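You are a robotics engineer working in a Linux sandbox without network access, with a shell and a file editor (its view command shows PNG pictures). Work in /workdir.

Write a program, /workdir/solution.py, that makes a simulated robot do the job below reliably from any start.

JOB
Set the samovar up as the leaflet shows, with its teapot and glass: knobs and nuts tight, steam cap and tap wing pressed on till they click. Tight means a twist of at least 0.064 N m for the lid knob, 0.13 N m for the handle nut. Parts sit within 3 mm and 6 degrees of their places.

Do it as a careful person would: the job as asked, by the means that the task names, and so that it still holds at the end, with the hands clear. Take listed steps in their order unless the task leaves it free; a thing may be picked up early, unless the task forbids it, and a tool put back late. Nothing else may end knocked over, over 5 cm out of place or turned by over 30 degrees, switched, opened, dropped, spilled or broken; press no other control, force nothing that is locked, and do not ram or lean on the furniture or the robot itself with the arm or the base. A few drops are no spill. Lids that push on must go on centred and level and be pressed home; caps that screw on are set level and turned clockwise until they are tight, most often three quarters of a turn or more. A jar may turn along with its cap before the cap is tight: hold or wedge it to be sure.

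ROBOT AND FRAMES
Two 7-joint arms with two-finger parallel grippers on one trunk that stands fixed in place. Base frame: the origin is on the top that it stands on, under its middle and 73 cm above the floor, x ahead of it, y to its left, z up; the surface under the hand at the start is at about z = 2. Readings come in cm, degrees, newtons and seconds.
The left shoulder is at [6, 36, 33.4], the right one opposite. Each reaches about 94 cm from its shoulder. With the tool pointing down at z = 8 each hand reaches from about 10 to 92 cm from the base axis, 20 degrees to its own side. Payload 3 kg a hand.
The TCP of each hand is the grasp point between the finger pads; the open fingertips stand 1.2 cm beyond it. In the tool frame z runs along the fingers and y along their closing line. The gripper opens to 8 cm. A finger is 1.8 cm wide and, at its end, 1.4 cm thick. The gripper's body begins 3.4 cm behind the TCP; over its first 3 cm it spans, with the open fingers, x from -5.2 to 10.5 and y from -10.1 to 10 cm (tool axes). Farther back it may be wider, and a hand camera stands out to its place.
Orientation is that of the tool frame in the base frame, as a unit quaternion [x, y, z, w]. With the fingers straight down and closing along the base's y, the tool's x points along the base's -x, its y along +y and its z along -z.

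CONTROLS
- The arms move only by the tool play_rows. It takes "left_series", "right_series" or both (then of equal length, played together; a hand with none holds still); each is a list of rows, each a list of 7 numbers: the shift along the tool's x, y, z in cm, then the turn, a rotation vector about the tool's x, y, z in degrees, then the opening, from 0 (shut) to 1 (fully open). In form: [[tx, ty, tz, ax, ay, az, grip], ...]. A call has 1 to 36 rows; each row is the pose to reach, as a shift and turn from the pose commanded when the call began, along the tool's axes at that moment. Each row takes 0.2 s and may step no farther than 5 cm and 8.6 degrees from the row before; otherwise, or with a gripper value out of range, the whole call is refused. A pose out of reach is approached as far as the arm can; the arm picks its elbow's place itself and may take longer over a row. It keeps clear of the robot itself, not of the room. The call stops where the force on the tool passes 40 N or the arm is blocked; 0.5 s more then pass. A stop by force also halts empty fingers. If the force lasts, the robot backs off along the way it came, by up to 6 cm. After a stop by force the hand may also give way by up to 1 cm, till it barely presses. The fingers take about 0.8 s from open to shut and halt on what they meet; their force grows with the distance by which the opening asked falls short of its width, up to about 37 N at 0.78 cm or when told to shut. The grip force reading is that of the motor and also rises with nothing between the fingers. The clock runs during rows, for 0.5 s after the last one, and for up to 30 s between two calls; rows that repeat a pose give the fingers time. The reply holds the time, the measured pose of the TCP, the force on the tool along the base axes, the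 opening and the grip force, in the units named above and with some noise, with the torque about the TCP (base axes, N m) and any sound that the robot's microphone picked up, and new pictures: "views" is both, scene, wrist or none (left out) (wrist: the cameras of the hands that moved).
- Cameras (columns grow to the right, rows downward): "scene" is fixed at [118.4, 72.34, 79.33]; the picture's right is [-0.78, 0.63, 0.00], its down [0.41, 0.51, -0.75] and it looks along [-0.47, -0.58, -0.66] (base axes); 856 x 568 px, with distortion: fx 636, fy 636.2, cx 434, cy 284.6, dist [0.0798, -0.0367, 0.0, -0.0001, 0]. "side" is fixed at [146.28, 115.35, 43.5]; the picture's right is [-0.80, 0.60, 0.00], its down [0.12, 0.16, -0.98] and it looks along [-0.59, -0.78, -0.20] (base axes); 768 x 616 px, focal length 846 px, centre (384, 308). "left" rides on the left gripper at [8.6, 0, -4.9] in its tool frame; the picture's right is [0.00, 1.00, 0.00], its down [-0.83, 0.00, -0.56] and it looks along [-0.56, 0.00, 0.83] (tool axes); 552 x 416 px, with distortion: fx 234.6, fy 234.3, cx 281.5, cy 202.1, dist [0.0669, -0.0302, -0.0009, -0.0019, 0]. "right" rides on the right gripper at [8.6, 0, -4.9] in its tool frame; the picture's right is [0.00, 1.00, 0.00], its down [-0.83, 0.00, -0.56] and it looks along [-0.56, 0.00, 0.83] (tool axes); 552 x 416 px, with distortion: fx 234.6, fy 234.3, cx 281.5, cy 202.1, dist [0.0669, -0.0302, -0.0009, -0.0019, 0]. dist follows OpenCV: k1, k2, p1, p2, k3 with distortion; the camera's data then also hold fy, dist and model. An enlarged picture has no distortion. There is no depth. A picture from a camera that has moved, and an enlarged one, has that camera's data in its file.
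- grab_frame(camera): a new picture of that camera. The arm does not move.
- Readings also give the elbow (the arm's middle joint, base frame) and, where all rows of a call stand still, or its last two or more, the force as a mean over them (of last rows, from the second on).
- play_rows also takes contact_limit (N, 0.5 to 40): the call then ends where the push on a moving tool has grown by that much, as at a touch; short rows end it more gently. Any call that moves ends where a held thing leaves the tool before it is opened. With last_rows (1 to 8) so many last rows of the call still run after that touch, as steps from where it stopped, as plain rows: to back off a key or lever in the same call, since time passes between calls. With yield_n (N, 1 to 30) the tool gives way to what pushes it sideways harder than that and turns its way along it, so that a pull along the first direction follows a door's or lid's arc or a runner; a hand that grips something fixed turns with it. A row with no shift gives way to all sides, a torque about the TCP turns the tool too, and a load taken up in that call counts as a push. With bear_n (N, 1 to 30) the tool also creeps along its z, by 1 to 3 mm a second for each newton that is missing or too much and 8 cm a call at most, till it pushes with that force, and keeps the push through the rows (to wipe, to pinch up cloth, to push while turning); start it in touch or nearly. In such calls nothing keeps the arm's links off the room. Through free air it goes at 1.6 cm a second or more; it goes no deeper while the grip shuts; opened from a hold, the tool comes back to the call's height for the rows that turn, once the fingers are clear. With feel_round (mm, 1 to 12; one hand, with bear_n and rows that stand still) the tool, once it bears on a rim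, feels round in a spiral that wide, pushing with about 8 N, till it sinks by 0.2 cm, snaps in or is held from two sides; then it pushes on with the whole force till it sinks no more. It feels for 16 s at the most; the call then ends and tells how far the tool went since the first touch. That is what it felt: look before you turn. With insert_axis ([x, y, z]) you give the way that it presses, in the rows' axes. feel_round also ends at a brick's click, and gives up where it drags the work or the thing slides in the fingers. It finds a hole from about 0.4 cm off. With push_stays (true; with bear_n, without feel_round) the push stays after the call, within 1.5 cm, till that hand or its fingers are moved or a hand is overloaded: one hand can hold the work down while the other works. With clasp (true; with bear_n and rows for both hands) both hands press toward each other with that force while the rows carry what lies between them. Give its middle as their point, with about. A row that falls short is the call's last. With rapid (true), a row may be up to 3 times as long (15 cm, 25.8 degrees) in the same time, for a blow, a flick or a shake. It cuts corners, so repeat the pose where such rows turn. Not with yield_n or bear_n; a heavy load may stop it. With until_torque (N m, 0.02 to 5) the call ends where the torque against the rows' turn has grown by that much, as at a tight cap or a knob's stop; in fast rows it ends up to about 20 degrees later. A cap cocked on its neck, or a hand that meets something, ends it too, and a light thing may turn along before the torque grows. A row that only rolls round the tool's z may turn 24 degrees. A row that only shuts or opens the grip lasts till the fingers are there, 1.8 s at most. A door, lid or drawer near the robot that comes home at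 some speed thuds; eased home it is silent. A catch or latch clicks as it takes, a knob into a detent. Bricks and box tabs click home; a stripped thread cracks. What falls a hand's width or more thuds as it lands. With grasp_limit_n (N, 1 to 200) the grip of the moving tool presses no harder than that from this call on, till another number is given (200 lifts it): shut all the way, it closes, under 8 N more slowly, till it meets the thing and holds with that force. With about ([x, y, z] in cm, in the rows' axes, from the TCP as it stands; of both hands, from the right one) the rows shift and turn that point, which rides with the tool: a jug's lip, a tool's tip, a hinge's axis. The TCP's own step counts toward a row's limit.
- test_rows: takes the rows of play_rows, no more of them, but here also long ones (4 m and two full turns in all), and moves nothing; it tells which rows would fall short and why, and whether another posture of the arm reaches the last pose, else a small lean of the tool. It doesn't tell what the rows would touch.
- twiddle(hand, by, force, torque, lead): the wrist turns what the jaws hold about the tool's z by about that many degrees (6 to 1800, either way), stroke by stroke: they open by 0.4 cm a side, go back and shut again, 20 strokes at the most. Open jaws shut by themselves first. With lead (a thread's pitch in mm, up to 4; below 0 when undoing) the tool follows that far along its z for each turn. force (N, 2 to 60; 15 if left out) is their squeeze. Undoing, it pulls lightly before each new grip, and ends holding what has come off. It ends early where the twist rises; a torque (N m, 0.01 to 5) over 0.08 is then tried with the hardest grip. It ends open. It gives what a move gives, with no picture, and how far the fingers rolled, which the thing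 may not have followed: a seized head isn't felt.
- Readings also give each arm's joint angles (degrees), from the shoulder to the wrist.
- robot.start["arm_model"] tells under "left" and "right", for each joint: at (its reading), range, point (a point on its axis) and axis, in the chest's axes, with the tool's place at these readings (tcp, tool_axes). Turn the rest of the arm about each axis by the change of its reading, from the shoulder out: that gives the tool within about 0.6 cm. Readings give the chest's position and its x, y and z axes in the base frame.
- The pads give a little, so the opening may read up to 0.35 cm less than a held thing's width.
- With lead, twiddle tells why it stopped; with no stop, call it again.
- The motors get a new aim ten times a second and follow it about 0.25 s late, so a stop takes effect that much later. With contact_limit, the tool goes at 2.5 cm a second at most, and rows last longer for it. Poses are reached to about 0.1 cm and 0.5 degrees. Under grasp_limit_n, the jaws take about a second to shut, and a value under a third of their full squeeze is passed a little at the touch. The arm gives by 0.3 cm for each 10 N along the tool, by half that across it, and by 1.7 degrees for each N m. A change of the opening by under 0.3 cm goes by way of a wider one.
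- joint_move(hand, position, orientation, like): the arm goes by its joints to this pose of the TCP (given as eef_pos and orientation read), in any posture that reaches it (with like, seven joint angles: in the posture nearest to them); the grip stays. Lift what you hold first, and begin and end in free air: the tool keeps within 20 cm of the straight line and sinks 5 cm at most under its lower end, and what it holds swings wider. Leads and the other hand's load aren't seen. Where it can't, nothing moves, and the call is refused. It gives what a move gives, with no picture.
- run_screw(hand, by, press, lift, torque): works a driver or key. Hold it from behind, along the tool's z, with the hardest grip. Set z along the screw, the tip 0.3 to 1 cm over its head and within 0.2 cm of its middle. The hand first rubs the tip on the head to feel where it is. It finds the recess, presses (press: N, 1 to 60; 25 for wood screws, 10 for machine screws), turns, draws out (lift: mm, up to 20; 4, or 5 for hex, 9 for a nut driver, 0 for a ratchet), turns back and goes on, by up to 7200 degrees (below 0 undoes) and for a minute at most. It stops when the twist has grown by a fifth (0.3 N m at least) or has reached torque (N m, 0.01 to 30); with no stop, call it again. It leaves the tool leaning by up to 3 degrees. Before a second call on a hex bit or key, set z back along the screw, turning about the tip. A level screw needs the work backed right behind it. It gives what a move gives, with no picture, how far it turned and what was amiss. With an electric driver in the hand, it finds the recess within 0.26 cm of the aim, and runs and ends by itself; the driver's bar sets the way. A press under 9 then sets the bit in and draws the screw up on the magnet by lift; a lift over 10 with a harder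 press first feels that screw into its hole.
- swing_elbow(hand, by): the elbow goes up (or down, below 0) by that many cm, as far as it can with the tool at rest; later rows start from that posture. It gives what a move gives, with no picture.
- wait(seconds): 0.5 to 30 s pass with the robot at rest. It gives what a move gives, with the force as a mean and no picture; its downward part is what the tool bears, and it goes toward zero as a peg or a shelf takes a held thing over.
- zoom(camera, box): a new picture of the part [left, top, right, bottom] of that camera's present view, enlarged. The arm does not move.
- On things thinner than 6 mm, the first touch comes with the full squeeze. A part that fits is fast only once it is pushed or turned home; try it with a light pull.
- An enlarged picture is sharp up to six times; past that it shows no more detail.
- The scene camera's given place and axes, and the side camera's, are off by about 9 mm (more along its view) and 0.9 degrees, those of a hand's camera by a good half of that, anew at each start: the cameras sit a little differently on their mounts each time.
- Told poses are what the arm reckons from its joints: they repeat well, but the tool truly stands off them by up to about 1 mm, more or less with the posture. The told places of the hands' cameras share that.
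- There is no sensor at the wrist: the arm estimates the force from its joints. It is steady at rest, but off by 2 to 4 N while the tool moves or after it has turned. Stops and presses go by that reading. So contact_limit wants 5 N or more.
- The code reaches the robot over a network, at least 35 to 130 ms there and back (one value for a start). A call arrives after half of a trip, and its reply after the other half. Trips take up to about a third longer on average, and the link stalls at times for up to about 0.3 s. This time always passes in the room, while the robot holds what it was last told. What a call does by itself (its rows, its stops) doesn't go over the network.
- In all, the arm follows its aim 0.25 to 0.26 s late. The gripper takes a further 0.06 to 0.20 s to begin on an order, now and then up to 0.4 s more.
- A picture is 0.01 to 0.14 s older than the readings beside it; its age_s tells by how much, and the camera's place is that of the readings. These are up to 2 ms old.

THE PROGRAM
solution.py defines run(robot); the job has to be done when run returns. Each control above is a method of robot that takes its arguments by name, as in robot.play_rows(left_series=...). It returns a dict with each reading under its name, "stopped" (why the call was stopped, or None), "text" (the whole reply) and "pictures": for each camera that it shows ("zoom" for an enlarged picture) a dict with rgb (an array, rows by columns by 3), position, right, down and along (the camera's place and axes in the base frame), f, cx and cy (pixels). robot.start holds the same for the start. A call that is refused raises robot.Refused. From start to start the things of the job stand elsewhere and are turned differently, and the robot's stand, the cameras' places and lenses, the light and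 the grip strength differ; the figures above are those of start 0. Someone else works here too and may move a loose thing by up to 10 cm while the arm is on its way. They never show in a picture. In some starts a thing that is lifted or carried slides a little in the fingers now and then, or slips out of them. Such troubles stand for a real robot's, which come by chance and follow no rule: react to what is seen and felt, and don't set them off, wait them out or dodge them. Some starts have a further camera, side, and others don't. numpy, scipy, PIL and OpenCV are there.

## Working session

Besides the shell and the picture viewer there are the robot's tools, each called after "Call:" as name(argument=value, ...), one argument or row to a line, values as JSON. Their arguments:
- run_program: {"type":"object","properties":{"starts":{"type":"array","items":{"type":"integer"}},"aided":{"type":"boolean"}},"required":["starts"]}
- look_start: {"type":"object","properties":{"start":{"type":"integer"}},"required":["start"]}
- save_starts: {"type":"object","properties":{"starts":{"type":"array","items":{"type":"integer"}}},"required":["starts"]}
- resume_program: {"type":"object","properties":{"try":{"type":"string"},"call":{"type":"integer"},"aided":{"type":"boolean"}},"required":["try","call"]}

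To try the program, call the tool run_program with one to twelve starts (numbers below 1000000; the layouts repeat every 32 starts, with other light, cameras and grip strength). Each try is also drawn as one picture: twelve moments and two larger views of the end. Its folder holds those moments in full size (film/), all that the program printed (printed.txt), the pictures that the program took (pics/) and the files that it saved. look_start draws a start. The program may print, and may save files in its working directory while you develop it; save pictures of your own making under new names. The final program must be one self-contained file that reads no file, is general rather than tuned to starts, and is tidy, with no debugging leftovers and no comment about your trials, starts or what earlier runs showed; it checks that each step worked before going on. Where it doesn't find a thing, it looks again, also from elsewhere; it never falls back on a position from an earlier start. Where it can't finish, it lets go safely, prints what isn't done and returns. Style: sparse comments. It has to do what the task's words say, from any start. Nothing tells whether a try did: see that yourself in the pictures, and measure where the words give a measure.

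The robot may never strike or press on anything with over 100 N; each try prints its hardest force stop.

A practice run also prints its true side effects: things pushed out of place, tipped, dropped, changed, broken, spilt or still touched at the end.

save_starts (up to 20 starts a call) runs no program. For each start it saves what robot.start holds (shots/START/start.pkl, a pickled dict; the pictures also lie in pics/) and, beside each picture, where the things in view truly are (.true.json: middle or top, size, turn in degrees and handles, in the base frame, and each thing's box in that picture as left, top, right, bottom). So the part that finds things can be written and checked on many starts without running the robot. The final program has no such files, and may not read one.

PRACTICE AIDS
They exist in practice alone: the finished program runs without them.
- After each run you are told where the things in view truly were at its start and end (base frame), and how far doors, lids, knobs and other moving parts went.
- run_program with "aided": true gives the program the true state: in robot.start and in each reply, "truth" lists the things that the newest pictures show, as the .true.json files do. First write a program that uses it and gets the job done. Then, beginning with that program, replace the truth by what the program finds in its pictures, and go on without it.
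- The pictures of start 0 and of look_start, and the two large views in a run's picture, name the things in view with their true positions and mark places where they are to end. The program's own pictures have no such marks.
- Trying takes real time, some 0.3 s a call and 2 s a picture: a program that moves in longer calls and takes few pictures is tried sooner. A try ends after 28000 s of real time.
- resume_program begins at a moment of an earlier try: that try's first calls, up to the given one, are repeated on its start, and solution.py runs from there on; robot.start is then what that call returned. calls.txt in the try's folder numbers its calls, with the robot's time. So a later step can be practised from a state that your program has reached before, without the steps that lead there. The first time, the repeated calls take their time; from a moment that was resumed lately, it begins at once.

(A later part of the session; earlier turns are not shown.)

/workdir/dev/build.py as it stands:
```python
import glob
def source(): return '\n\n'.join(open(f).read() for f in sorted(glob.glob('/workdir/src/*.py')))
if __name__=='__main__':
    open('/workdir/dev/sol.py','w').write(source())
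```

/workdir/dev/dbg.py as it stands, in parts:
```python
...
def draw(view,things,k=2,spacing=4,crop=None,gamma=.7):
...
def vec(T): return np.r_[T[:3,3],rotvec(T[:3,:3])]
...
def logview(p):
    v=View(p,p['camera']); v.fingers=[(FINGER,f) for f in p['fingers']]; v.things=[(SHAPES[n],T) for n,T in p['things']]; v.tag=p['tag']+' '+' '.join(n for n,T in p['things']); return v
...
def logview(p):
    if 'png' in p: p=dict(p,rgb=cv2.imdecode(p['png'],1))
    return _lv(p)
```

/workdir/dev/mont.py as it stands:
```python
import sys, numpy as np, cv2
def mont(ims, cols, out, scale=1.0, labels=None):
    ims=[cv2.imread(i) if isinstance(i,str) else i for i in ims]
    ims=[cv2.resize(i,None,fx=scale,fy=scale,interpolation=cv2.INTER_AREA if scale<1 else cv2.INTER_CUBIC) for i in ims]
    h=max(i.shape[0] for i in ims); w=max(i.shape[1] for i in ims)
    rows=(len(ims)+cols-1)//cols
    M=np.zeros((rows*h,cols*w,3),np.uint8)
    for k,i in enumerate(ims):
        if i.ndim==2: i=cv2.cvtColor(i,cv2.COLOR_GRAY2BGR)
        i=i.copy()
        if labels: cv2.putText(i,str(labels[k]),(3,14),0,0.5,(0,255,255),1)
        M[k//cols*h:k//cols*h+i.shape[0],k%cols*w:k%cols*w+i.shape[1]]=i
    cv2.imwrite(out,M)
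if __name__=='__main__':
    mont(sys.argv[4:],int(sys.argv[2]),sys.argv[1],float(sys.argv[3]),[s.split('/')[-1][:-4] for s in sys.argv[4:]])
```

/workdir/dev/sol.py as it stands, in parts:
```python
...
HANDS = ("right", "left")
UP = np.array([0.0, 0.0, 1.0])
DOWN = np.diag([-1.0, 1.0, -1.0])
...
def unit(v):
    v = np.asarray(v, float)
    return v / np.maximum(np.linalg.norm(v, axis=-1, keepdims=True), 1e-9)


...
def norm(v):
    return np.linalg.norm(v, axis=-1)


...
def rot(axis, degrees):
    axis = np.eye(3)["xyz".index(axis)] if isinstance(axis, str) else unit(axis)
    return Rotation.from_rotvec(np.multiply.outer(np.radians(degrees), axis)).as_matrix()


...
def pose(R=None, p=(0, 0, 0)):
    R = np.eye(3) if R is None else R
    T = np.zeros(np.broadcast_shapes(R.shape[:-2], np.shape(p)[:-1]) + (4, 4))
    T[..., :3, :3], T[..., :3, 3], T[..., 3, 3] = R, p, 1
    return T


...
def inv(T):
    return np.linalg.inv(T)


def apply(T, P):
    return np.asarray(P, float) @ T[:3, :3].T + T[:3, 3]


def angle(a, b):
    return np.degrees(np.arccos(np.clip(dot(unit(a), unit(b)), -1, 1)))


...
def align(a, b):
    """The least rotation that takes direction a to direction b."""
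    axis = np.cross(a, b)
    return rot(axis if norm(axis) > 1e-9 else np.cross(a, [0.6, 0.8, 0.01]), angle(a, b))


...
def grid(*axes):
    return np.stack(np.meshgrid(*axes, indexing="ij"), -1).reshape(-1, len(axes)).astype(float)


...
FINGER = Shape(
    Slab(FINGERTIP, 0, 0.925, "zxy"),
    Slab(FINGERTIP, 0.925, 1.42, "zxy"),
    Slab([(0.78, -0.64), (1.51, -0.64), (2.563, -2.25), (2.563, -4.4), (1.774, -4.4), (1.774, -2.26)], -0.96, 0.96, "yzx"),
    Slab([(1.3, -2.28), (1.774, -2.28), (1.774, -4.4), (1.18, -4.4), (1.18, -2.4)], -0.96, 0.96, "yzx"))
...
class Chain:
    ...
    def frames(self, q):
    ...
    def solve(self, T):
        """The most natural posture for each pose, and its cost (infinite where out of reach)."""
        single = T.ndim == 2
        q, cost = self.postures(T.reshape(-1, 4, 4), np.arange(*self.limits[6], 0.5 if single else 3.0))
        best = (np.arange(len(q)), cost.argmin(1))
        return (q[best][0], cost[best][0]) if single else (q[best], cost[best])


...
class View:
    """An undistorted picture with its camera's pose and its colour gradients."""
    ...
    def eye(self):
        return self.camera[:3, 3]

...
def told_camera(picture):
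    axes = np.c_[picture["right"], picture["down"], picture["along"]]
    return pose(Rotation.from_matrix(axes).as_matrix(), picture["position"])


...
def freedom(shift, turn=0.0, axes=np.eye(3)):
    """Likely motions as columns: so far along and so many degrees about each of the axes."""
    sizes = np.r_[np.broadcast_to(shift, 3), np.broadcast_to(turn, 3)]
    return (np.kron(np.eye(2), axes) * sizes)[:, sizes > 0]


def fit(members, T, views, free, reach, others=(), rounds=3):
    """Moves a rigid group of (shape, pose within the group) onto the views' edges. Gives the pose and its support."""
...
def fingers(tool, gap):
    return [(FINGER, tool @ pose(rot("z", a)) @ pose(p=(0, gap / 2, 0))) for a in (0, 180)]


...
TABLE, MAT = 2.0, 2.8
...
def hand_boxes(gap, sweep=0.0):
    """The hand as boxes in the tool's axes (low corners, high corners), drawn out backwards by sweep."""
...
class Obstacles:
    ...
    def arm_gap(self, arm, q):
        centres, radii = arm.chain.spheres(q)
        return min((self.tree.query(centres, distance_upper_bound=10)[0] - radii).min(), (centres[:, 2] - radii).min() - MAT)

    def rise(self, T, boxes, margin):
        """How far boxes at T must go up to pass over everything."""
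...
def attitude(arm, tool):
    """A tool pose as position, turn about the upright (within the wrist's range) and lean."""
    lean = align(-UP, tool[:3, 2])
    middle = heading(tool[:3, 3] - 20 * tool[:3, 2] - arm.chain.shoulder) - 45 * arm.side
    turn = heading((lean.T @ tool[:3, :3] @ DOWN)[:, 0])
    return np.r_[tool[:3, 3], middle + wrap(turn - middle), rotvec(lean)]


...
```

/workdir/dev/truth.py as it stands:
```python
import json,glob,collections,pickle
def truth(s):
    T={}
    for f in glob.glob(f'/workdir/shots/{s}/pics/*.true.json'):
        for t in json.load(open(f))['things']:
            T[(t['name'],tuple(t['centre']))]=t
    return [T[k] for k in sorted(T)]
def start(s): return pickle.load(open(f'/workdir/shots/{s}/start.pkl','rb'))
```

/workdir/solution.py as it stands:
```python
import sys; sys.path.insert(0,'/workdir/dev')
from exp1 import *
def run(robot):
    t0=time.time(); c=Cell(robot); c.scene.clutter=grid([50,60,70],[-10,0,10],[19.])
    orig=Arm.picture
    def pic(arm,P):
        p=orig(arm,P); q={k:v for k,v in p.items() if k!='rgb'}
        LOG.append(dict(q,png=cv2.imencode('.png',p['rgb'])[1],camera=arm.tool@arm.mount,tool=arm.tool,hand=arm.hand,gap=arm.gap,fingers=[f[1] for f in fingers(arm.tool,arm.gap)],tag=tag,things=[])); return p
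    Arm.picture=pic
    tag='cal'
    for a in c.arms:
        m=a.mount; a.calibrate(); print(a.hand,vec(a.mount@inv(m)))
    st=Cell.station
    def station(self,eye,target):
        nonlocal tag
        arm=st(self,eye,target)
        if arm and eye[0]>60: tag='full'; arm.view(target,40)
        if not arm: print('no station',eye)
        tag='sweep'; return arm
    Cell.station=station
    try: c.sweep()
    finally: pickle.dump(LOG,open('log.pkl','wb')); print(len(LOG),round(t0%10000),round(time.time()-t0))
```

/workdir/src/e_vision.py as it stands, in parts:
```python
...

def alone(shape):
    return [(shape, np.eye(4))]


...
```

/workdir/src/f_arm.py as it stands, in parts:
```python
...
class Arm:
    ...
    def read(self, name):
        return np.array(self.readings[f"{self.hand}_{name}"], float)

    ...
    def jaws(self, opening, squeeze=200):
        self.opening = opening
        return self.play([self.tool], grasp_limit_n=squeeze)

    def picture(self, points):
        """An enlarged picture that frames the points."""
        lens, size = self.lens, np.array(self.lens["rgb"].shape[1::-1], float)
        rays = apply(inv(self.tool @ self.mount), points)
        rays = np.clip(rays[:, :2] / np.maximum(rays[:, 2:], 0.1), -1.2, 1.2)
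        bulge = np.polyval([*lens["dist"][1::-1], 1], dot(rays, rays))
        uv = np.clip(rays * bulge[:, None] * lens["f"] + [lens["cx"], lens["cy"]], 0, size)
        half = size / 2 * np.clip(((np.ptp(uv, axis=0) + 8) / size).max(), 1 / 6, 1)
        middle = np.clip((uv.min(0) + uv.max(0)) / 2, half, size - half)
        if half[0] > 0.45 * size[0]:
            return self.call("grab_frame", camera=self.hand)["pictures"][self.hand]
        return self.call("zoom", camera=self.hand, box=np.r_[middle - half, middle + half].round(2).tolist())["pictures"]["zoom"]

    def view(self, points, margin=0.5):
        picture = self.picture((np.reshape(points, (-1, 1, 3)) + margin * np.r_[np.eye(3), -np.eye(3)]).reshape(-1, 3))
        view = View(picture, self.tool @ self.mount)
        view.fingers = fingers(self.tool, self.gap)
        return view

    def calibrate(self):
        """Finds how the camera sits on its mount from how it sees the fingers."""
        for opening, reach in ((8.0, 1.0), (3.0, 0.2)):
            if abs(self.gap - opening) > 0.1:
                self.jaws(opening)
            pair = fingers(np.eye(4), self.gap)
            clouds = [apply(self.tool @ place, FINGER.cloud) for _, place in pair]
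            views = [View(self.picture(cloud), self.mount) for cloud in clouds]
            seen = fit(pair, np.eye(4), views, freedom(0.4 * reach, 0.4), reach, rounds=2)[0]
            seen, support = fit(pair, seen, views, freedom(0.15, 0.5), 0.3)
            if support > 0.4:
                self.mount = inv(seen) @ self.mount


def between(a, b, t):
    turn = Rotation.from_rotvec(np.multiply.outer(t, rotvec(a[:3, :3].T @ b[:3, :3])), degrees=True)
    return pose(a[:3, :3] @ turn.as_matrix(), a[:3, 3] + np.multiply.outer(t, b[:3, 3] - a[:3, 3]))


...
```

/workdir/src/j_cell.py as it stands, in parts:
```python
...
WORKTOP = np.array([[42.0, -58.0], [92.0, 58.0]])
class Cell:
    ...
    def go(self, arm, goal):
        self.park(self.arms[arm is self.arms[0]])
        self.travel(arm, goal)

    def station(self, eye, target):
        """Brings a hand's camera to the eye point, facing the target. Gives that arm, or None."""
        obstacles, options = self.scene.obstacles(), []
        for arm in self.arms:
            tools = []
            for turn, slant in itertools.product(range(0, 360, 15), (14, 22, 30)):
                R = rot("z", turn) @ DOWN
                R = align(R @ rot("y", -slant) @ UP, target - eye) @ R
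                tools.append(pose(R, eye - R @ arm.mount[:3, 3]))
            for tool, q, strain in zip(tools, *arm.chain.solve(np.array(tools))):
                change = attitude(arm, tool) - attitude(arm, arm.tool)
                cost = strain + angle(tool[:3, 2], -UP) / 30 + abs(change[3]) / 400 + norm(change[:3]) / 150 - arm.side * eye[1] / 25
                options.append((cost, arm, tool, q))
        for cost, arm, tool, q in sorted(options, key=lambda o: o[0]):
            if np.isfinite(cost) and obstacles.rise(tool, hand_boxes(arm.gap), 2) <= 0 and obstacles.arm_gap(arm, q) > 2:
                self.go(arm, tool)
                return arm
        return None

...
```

Call:
run_program(
  starts=[11,15],
)

```text
start 11: the program ran to its end; ended at 48 s after 64 calls; force stops 0; side effects: none; picture: runs/014_start11/film.png
truly, at the start (base frame, cm): samovar body middle [67.0, -4.7, 10.4], turned 90.0 degrees; fire tube middle [73.9, -54.6, 3.8], turned -180.0 degrees; samovar lid middle [64.2, -33.1, 4.2], turned -177.0 degrees; handle grip middle [77.3, -19.7, 4.0], turned 169.0 degrees; handle grip middle [55.2, -19.2, 4.0], turned -43.0 degrees; samovar crown middle [47.7, 9.0, 3.9], turned 116.0 degrees; tap spindle middle [75.6, 33.6, 4.9], turned 83.0 degrees; small teapot middle [61.9, 30.1, 6.3], turned 146.0 degrees; tea strainer middle [46.0, 20.8, 4.2], turned -51.0 degrees; small teapot lid middle [81.3, 40.2, 3.6], turned -53.0 degrees; glass holder middle [76.3, 23.0, 4.6], turned -50.0 degrees; waisted tea glass middle [59.5, 16.0, 6.4], turned -35.0 degrees; lid knob middle [84.4, -6.3, 3.2], turned 10.0 degrees; handle nut middle [77.2, -38.4, 3.7], turned 55.0 degrees; lid knob middle [50.5, -21.1, 3.2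], turned 88.0 degrees; handle nut middle [78.4, -29.0, 3.7], turned 59.0 degrees
truly, at the end (base frame, cm): samovar body middle [67.0, -4.7, 10.4], turned 90.0 degrees; fire tube middle [73.9, -54.6, 3.8], turned -180.0 degrees; samovar lid middle [64.2, -33.1, 4.2], turned -177.0 degrees; handle grip middle [77.3, -19.7, 4.0], turned 169.0 degrees; handle grip middle [55.2, -19.2, 4.0], turned -43.0 degrees; samovar crown middle [47.7, 9.0, 3.9], turned 116.0 degrees; tap spindle middle [75.6, 33.6, 4.9], turned 83.0 degrees; small teapot middle [61.9, 30.1, 6.3], turned 146.0 degrees; tea strainer middle [46.0, 20.8, 4.2], turned -51.0 degrees; small teapot lid middle [81.3, 40.2, 3.6], turned -53.0 degrees; glass holder middle [76.3, 23.0, 4.6], turned -50.0 degrees; waisted tea glass middle [59.5, 16.0, 6.4], turned -35.0 degrees; lid knob middle [84.4, -6.3, 3.2], turned 10.0 degrees; handle nut middle [77.2, -38.4, 3.7], turned 55.0 degrees; lid knob middle [50.5, -21.1, 3.2], turned 88.0 degrees; handle nut middle [78.4, -29.0, 3.7], turned 59.0 degrees
right [ 0.2   0.32  0.03  0.39 -0.33  0.31]
left [-0.55 -0.08  0.18  0.53 -0.31 -0.21]
52 1631 67

start 15: the program ran to its end; ended at 42 s after 64 calls; force stops 0; side effects: none; picture: runs/014_start15/film.png
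truly, at the start (base frame, cm): samovar body middle [66.0, -3.7, 10.4], turned 87.0 degrees; fire tube middle [69.2, -26.1, 10.3], turned -64.0 degrees; samovar lid middle [52.0, -32.0, 4.0], turned -125.0 degrees; handle grip middle [84.9, -10.1, 4.0], turned -95.0 degrees; handle grip middle [76.4, -36.2, 4.8], turned -93.0 degrees; samovar crown middle [52.8, 19.0, 4.6], turned -84.0 degrees; tap spindle middle [83.6, 27.4, 4.9], turned -145.0 degrees; small teapot middle [57.0, 28.6, 6.3], turned 8.0 degrees; tea strainer middle [87.1, 18.5, 4.6], turned -14.0 degrees; small teapot lid middle [78.9, 42.1, 3.6], turned -114.0 degrees; glass holder middle [88.8, 6.5, 3.8], turned 155.0 degrees; waisted tea glass middle [73.5, 8.7, 4.2], turned -8.0 degrees; lid knob middle [74.4, -18.4, 3.2], turned -74.0 degrees; handle nut middle [79.3, -45.6, 2.9], turned -13.0 degrees; lid knob middle [82.2, -29.8, 4.0], turned -74.0 degrees; handle nut middle [66.2, -18.8, 2.9], turned 175.0 degrees
truly, at the end (base frame, cm): samovar body middle [66.0, -3.7, 10.4], turned 87.0 degrees; fire tube middle [69.2, -26.1, 10.3], turned -64.0 degrees; samovar lid middle [52.0, -32.0, 4.0], turned -125.0 degrees; handle grip middle [84.9, -10.1, 4.0], turned -95.0 degrees; handle grip middle [76.4, -36.2, 4.8], turned -93.0 degrees; samovar crown middle [52.8, 19.0, 4.6], turned -84.0 degrees; tap spindle middle [83.6, 27.4, 4.9], turned -145.0 degrees; small teapot middle [57.0, 28.6, 6.3], turned 8.0 degrees; tea strainer middle [87.1, 18.5, 4.6], turned -14.0 degrees; small teapot lid middle [78.9, 42.1, 3.6], turned -114.0 degrees; glass holder middle [88.8, 6.5, 3.8], turned 155.0 degrees; waisted tea glass middle [73.5, 8.7, 4.2], turned -8.0 degrees; lid knob middle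 [74.4, -18.4, 3.2], turned -74.0 degrees; handle nut middle [79.3, -45.6, 2.9], turned -13.0 degrees; lid knob middle [82.2, -29.8, 4.0], turned -74.0 degrees; handle nut middle [66.2, -18.8, 2.9], turned 175.0 degrees
right [-0.22  0.16 -0.16  0.51 -0.04  0.1 ]
left [ 0.  0.  0. -0.  0.  0.]
52 1631 65
```

```bash
cd /workdir/dev; cat >> dbg.py <<'E'
def survey(s): return pickle.load(open([f for f in sorted(glob.glob('/workdir/runs/*_start%d/log.pkl'%s)) if 14<=int(f.split('/')[-2][:3])<=18][-1],'rb'))
def bgr(v,g=.8): return (255*(v.rgb[...,::-1]/255.)**g).astype(np.uint8)
E
cat > m10.py <<'E'
from dbg import *
L=survey(15); V=[logview(p) for p in L]
mont([bgr(v) for v in V],8,'../v/a.png',.4,['%d %s %.0f'%(i,v.tag,v.f) for i,v in enumerate(V)])
E
python3 m10.py
```

```text
(no output)
```

View /workdir/v/a.png

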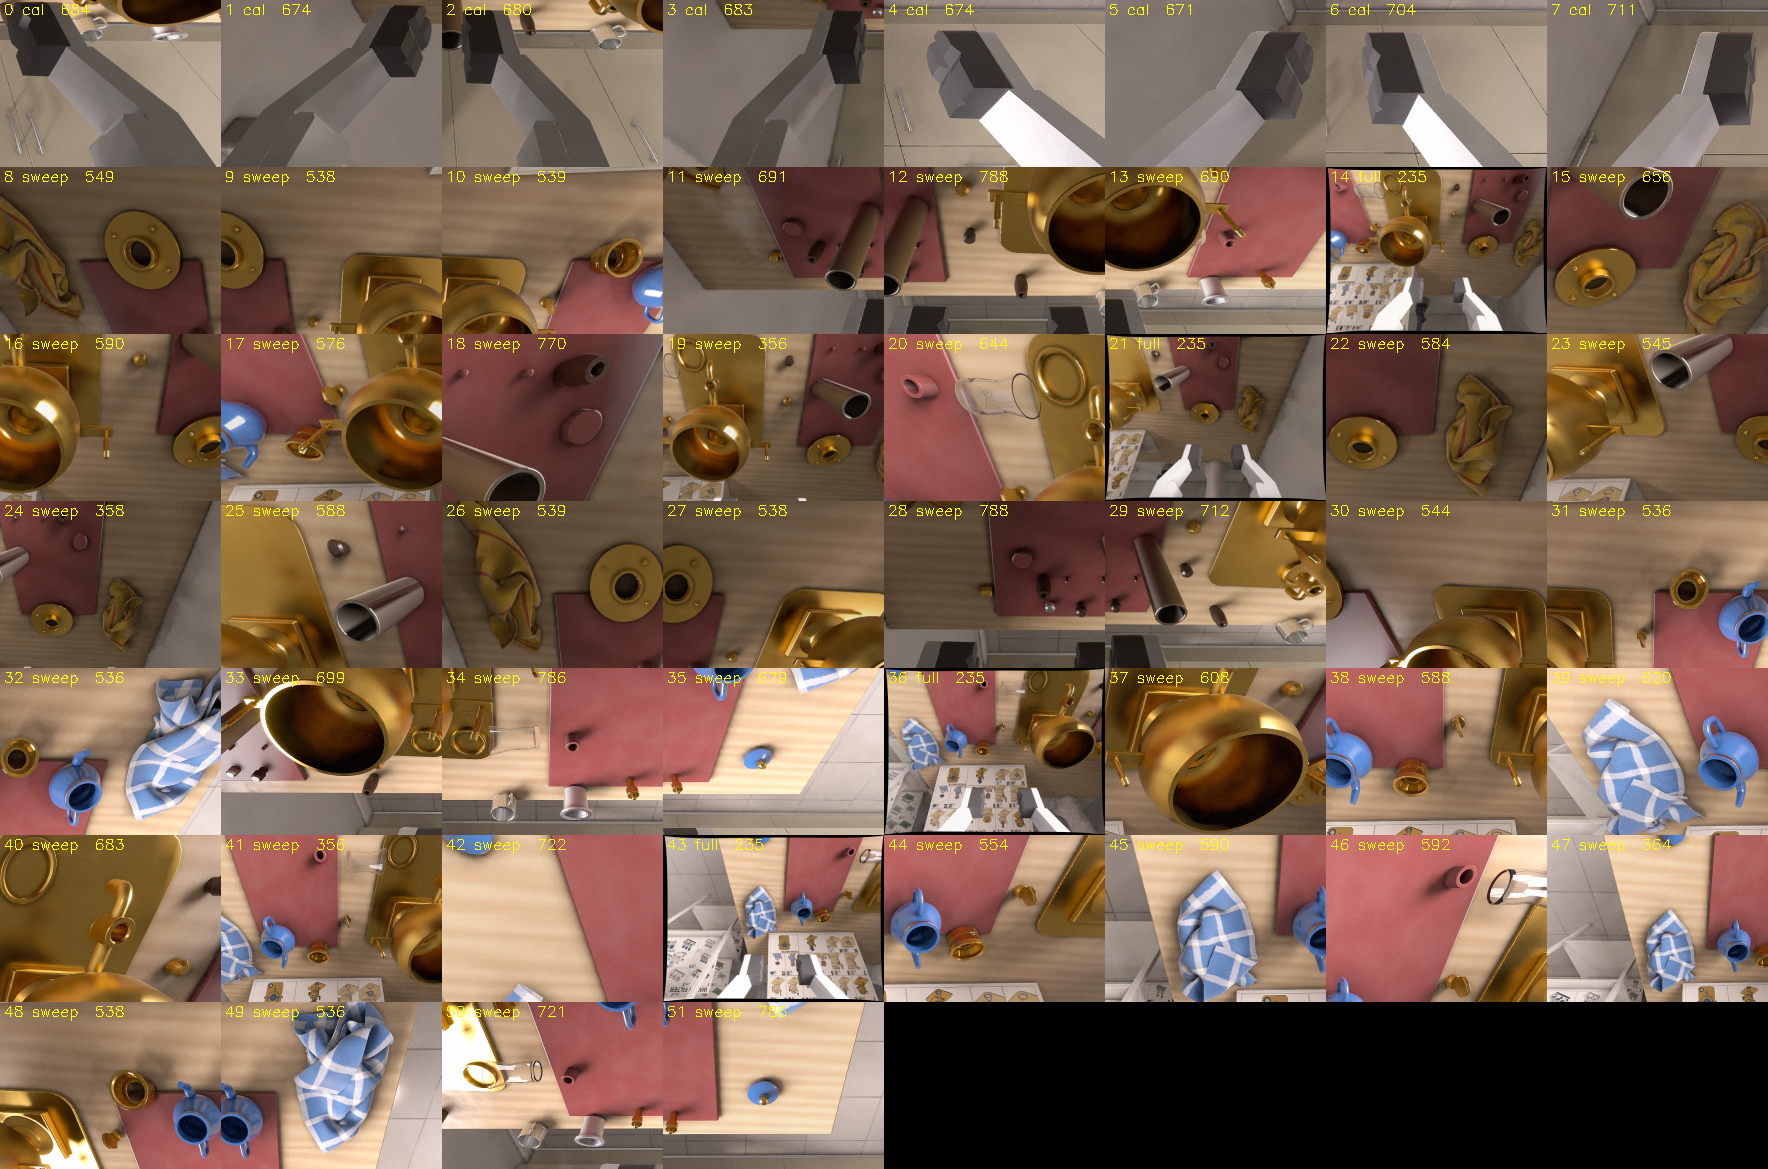

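```bash
cd /workdir; python3 - <<'E'
s=open('src/j_cell.py').read()
a=s.index("    def station"); 
s=s[:a]+'''    def station(self, eye, points):
        """Brings a hand's camera to the eye point, facing the points. Gives that arm, or None."""
        obstacles, options = self.scene.obstacles(), []
        for arm in self.arms:
            tools = []
            for turn, slant in itertools.product(range(0, 360, 15), (10, 18, 26, 34)):
                R = rot("z", turn) @ DOWN
                R = align(R @ rot("y", -slant) @ UP, unit(points - eye).mean(0)) @ R
                tools.append(pose(R, eye - R @ arm.mount[:3, 3]))
            for tool, q, strain in zip(tools, *arm.chain.solve(np.array(tools))):
                change = attitude(arm, tool) - attitude(arm, arm.tool)
                effort = strain + angle(tool[:3, 2], -UP) / 30 + abs(change[3]) / 400 + norm(change[:3]) / 150
                options.append((effort - arm.side * eye[1] / 25 - 6 * arm.frames(tool, points).mean(), arm, tool, q))
        for cost, arm, tool, q in sorted(options, key=lambda o: o[0]):
            if np.isfinite(cost) and obstacles.rise(tool, hand_boxes(arm.gap), 2) <= 0 and obstacles.arm_gap(arm, q) > 2:
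                self.go(arm, tool)
                return arm
        return None

    def sweep(self):
        """Pictures of the whole worktop, each patch from several sides."""
        size = np.ptp(WORKTOP, axis=0) / [2, 4]
        square = grid([0, 0.5, 1], [0, 0.5, 1])
        patches = [np.c_[WORKTOP[0] + (cell + square) * size, np.full(9, TABLE + 1)] for cell in grid(range(2), range(4))]
        views = []
        for side, (x, y, z) in itertools.product((-1, 1), [(42, 15, 47), (76, 15, 44), (76, 40, 44), (42, 40, 47)]):
            near = [patch for patch in patches if abs(patch[:, 1].mean() - y * side) < 33]
            arm = self.station(np.array([x, y * side, z]), np.vstack(near))
            views += [arm.view(patch) for patch in near if arm]
        return views
'''
open('src/j_cell.py','w').write(s)
s=open('src/f_arm.py').read()
s=s.replace('''    def picture(self, points):
        """An enlarged picture that frames the points."""
        lens, size = self.lens, np.array(self.lens["rgb"].shape[1::-1], float)
''','''    def frames(self, tool, points):
        """Which of the points the camera has in its picture, above the fingers."""
        x, y, z = apply(inv(tool @ self.mount), points).T
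        return (np.abs(x) < 1.05 * z) & (y > -0.8 * z) & (y < 0.3 * z)

    def picture(self, points, margin):
        """An enlarged picture that frames the points."""
        lens, size = self.lens, np.array(self.lens["rgb"].shape[1::-1], float)
        points = (np.reshape(points, (-1, 1, 3)) + margin * np.r_[np.eye(3), -np.eye(3)]).reshape(-1, 3)
''')
s=s.replace('''        picture = self.picture((np.reshape(points, (-1, 1, 3)) + margin * np.r_[np.eye(3), -np.eye(3)]).reshape(-1, 3))
        view = View(picture, self.tool @ self.mount)''','''        view = View(self.picture(points, margin), self.tool @ self.mount)''')
s=s.replace("self.picture(cloud), self.mount","self.picture(cloud, reach), self.mount")
open('src/f_arm.py','w').write(s)
s=open('solution.py').read()
s=s.replace("def pic(arm,P)","def pic(arm,P,m)").replace("orig(arm,P)","orig(arm,P,m)")
open('solution.py','w').write(s)
E
cd dev; cat > m10.py <<'E'
from dbg import *
L=survey(15); ims=[]
for i in (4,6):
    M=inv(L[i]['tool'])@L[i]['camera']; V=[View(dict(p,rgb=cv2.imdecode(p['png'],1)),M) for p in L[i:i+2]]; pair=fingers(np.eye(4),L[i]['gap'])
    ims+=[draw(v,pair,.7) for v in V]
    for k in range(6):
        T=pose(p=np.random.default_rng(k).normal(size=3)*.4*(k>0))
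        T,s0=fit(pair,T,V,freedom(.4),1.0,rounds=2); T,s=fit(pair,T,V,freedom(.15,.5),.3); print(i,vec(T),round(s0,2),round(s,2))
mont(ims,4,'../v/a.png')
E
python3 m10.py
```

```text
4 [ 0.399  0.17  -0.343 -0.147  0.034  0.215] 0.2 0.24
4 [ 0.707  0.452  0.269 -0.184 -0.024  0.117] 0.18 0.19
4 [ 0.4    0.172 -0.346 -0.147  0.029  0.23 ] 0.2 0.24
4 [ 0.632 -0.5    0.337 -0.125  0.057  0.048] 0.14 0.15
4 [ 0.035  0.041  0.713 -0.152  0.041  0.111] 0.17 0.17
4 [-0.53  -0.468 -0.654 -0.224 -0.008  0.105] 0.24 0.25
6 [-0.116  0.123  0.126 -0.101  0.056 -0.01 ] 0.22 0.22
6 [-0.104  0.125  0.114 -0.081  0.07   0.003] 0.22 0.23
6 [-0.033  0.148  0.    -0.114  0.026  0.041] 0.22 0.22
6 [ 1.43  -0.473  0.007 -0.153 -0.011  0.111] 0.22 0.23
6 [ 0.109  0.262  0.673 -0.05   0.01   0.144] 0.18 0.19
6 [-0.173  0.103  0.179  0.005 -0.023 -0.057] 0.23 0.22
```

```bash
cd /workdir/dev; cat > m10.py <<'E'
from dbg import *
L=survey(15); ims=[]
for i in (4,6):
    M=inv(L[i]['tool'])@L[i]['camera']; V=[View(dict(p,rgb=cv2.imdecode(p['png'],1)),M) for p in L[i:i+2]]; pair=fingers(np.eye(4),L[i]['gap'])
    ims+=[draw(v,pair,.7) for v in V]; print(M,L[i]['tool'])
    for k in range(3):
        T=pose(p=np.random.default_rng(k).normal(size=3)*.4*(k>0))
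        T,s0=fit(pair,T,V,freedom(.8),2.0,rounds=2);T,s0=fit(pair,T,V,freedom(.4),.8,rounds=2); T,s=fit(pair,T,V,freedom(.15,.5),.3); print(i,vec(T),round(s0,2),round(s,2))
mont(ims,4,'../v/a.png')
for s in list(range(33))+[1001,50002]:
    st=start(s); print(s,[(inv(pose(Rotation.from_quat(st[h+'_orientation']).as_matrix(),st[h+'_eef_pos']))@told_camera(st['pictures'][h]))[:3,3].round(1).tolist() for h in HANDS],end='; ') if s%8==7 else 0
E
python3 m10.py
```

```text
[[-0.001 -0.827 -0.563  8.61 ]
 [ 1.    -0.001 -0.001  0.02 ]
 [ 0.    -0.563  0.827 -4.92 ]
 [ 0.     0.     0.     1.   ]] [[-1.    0.    0.   61.6 ]
 [ 0.    1.    0.   19.77]
 [ 0.    0.   -1.   35.35]
 [ 0.    0.    0.    1.  ]]
4 [ 0.044 -0.082 -0.934 -0.344  0.103  0.13 ] 0.33 0.33
4 [-0.273  0.454  0.251 -0.008 -0.072  0.013] 0.22 0.22
4 [ 0.733  0.397 -1.258 -0.133  0.205  0.141] 0.59 0.62
[[-0.001 -0.827 -0.563  8.61 ]
 [ 1.    -0.001 -0.001  0.02 ]
 [ 0.    -0.563  0.827 -4.92 ]
 [ 0.     0.     0.     1.   ]] [[-1.    0.    0.   61.6 ]
 [ 0.    1.    0.   19.77]
 [ 0.    0.   -1.   35.34]
 [ 0.    0.    0.    1.  ]]
6 [ 0.762  0.399 -1.288 -0.052  0.095  0.166] 0.64 0.64
6 [ 0.081  0.275  0.691 -0.058  0.005  0.141] 0.19 0.19
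6 [ 0.762  0.399 -1.288 -0.052  0.095  0.166] 0.64 0.64
7 [[8.6, -0.0, -4.9], [8.6, 0.0, -4.9]]; 15 [[8.6, -0.0, -4.9], [8.6, 0.0, -4.9]]; 23 [[8.7, 0.0, -4.8], [8.6, 0.0, -4.9]]; 31 [[8.8, 0.0, -4.7], [8.6, 0.0, -4.9]]; 
```

View /workdir/v/a.png

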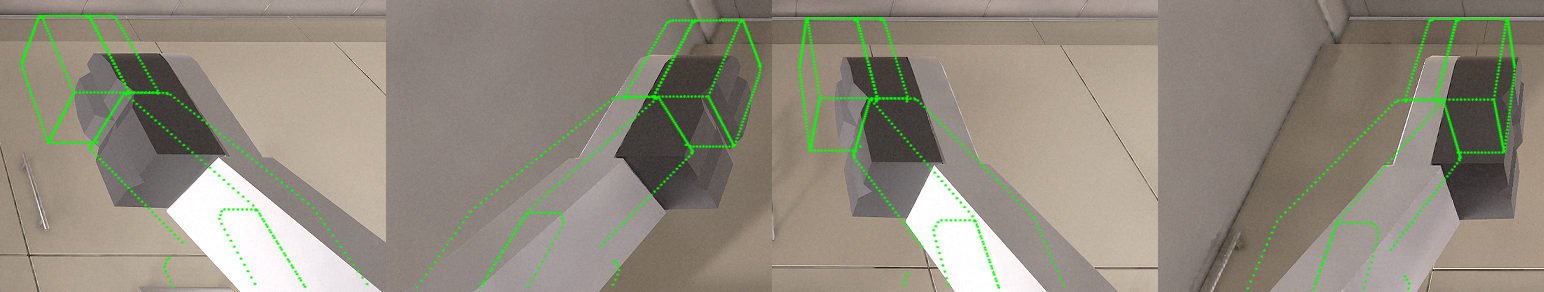

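```bash
cd /workdir; python3 - <<'E'
s=open('src/f_arm.py').read()
a=s.index("    def calibrate"); b=s.index("def between")
s=s[:a]+'''    def calibrate(self):
        """Finds how the camera sits on its mount from how it sees the fingers."""
        support = 0.0
        for opening, spread in ((8.0, 1.1), (8.0, 0.3), (3.0, 0.0)):
            if abs(self.gap - opening) > 0.1:
                self.jaws(opening)
            pair = fingers(np.eye(4), self.gap)
            clouds = [apply(self.tool @ place, FINGER.cloud) for _, place in pair]
            pictures = [self.picture(clouds, 9)] if spread > 1 else [self.picture(cloud, 0.2 + spread) for cloud in clouds]
            views = [View(picture, self.mount) for picture in pictures]
            starts = pose(p=np.unique(spread * grid(*[[-1, 0, 1]] * 3), axis=0))
            seen, _ = best_of(fit(pair, T, views, freedom(0.1 + spread / 3), 0.2 + spread * 0.7, rounds=2) for T in starts)
            seen, support = fit(pair, seen, views, freedom(0.15, 0.5), 0.3)
            self.mount = inv(seen) @ self.mount
        return support > 0.42


'''+s[b:]
open('src/f_arm.py','w').write(s)
s=open('src/e_vision.py').read()
s=s.replace("def alone(","def best_of(fits):\n    return max(fits, key=lambda found: found[1])\n\n\ndef alone(")
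open('src/e_vision.py','w').write(s)
s=open('solution.py').read()
s=s.replace("m=a.mount; a.calibrate(); print(a.hand,vec(a.mount@inv(m)))","m=a.mount; print(a.calibrate(),vec(a.mount@inv(m))[:3],end=' ')")
open('solution.py','w').write(s)
E
cd dev; cat > m10.py <<'E'
from dbg import *
out=[]; t0=time.time()
for s in list(range(33))+[1001,50002]:
    st=start(s)
    for h in HANDS:
        M=inv(pose(Rotation.from_quat(st[h+'_orientation']).as_matrix(),st[h+'_eef_pos']))@told_camera(st['pictures'][h]); V=[View(st['pictures'][h],M)]; pair=fingers(np.eye(4),st[h+'_finger_gap'])
        F=[fit(pair,T,V,freedom(.1+1.1/3),.97,rounds=2) for T in pose(p=1.1*grid(*[[-1,0,1]]*3))]; T,su=best_of(F)
        same=[norm(f[0][:3,3]-T[:3,3])<.3 for f in F]; out.append([*T[:3,3],su,sum(same),max([f[1] for f,k in zip(F,same) if not k])])
out=np.array(out); print(out.mean(0),out.std(0),out.min(0),out.max(0),(out[:,3]-out[:,5]).min(),(time.time()-t0)/70)
E
python3 m10.py
```

```text
[0.069 0.034 0.054 0.493 4.443 0.268] [0.449 0.307 0.478 0.052 1.009 0.027] [-0.794 -0.715 -1.258  0.376  2.     0.171] [1.293 0.643 1.263 0.587 7.    0.329] 0.10369695968779907 0.46826462405068536
```

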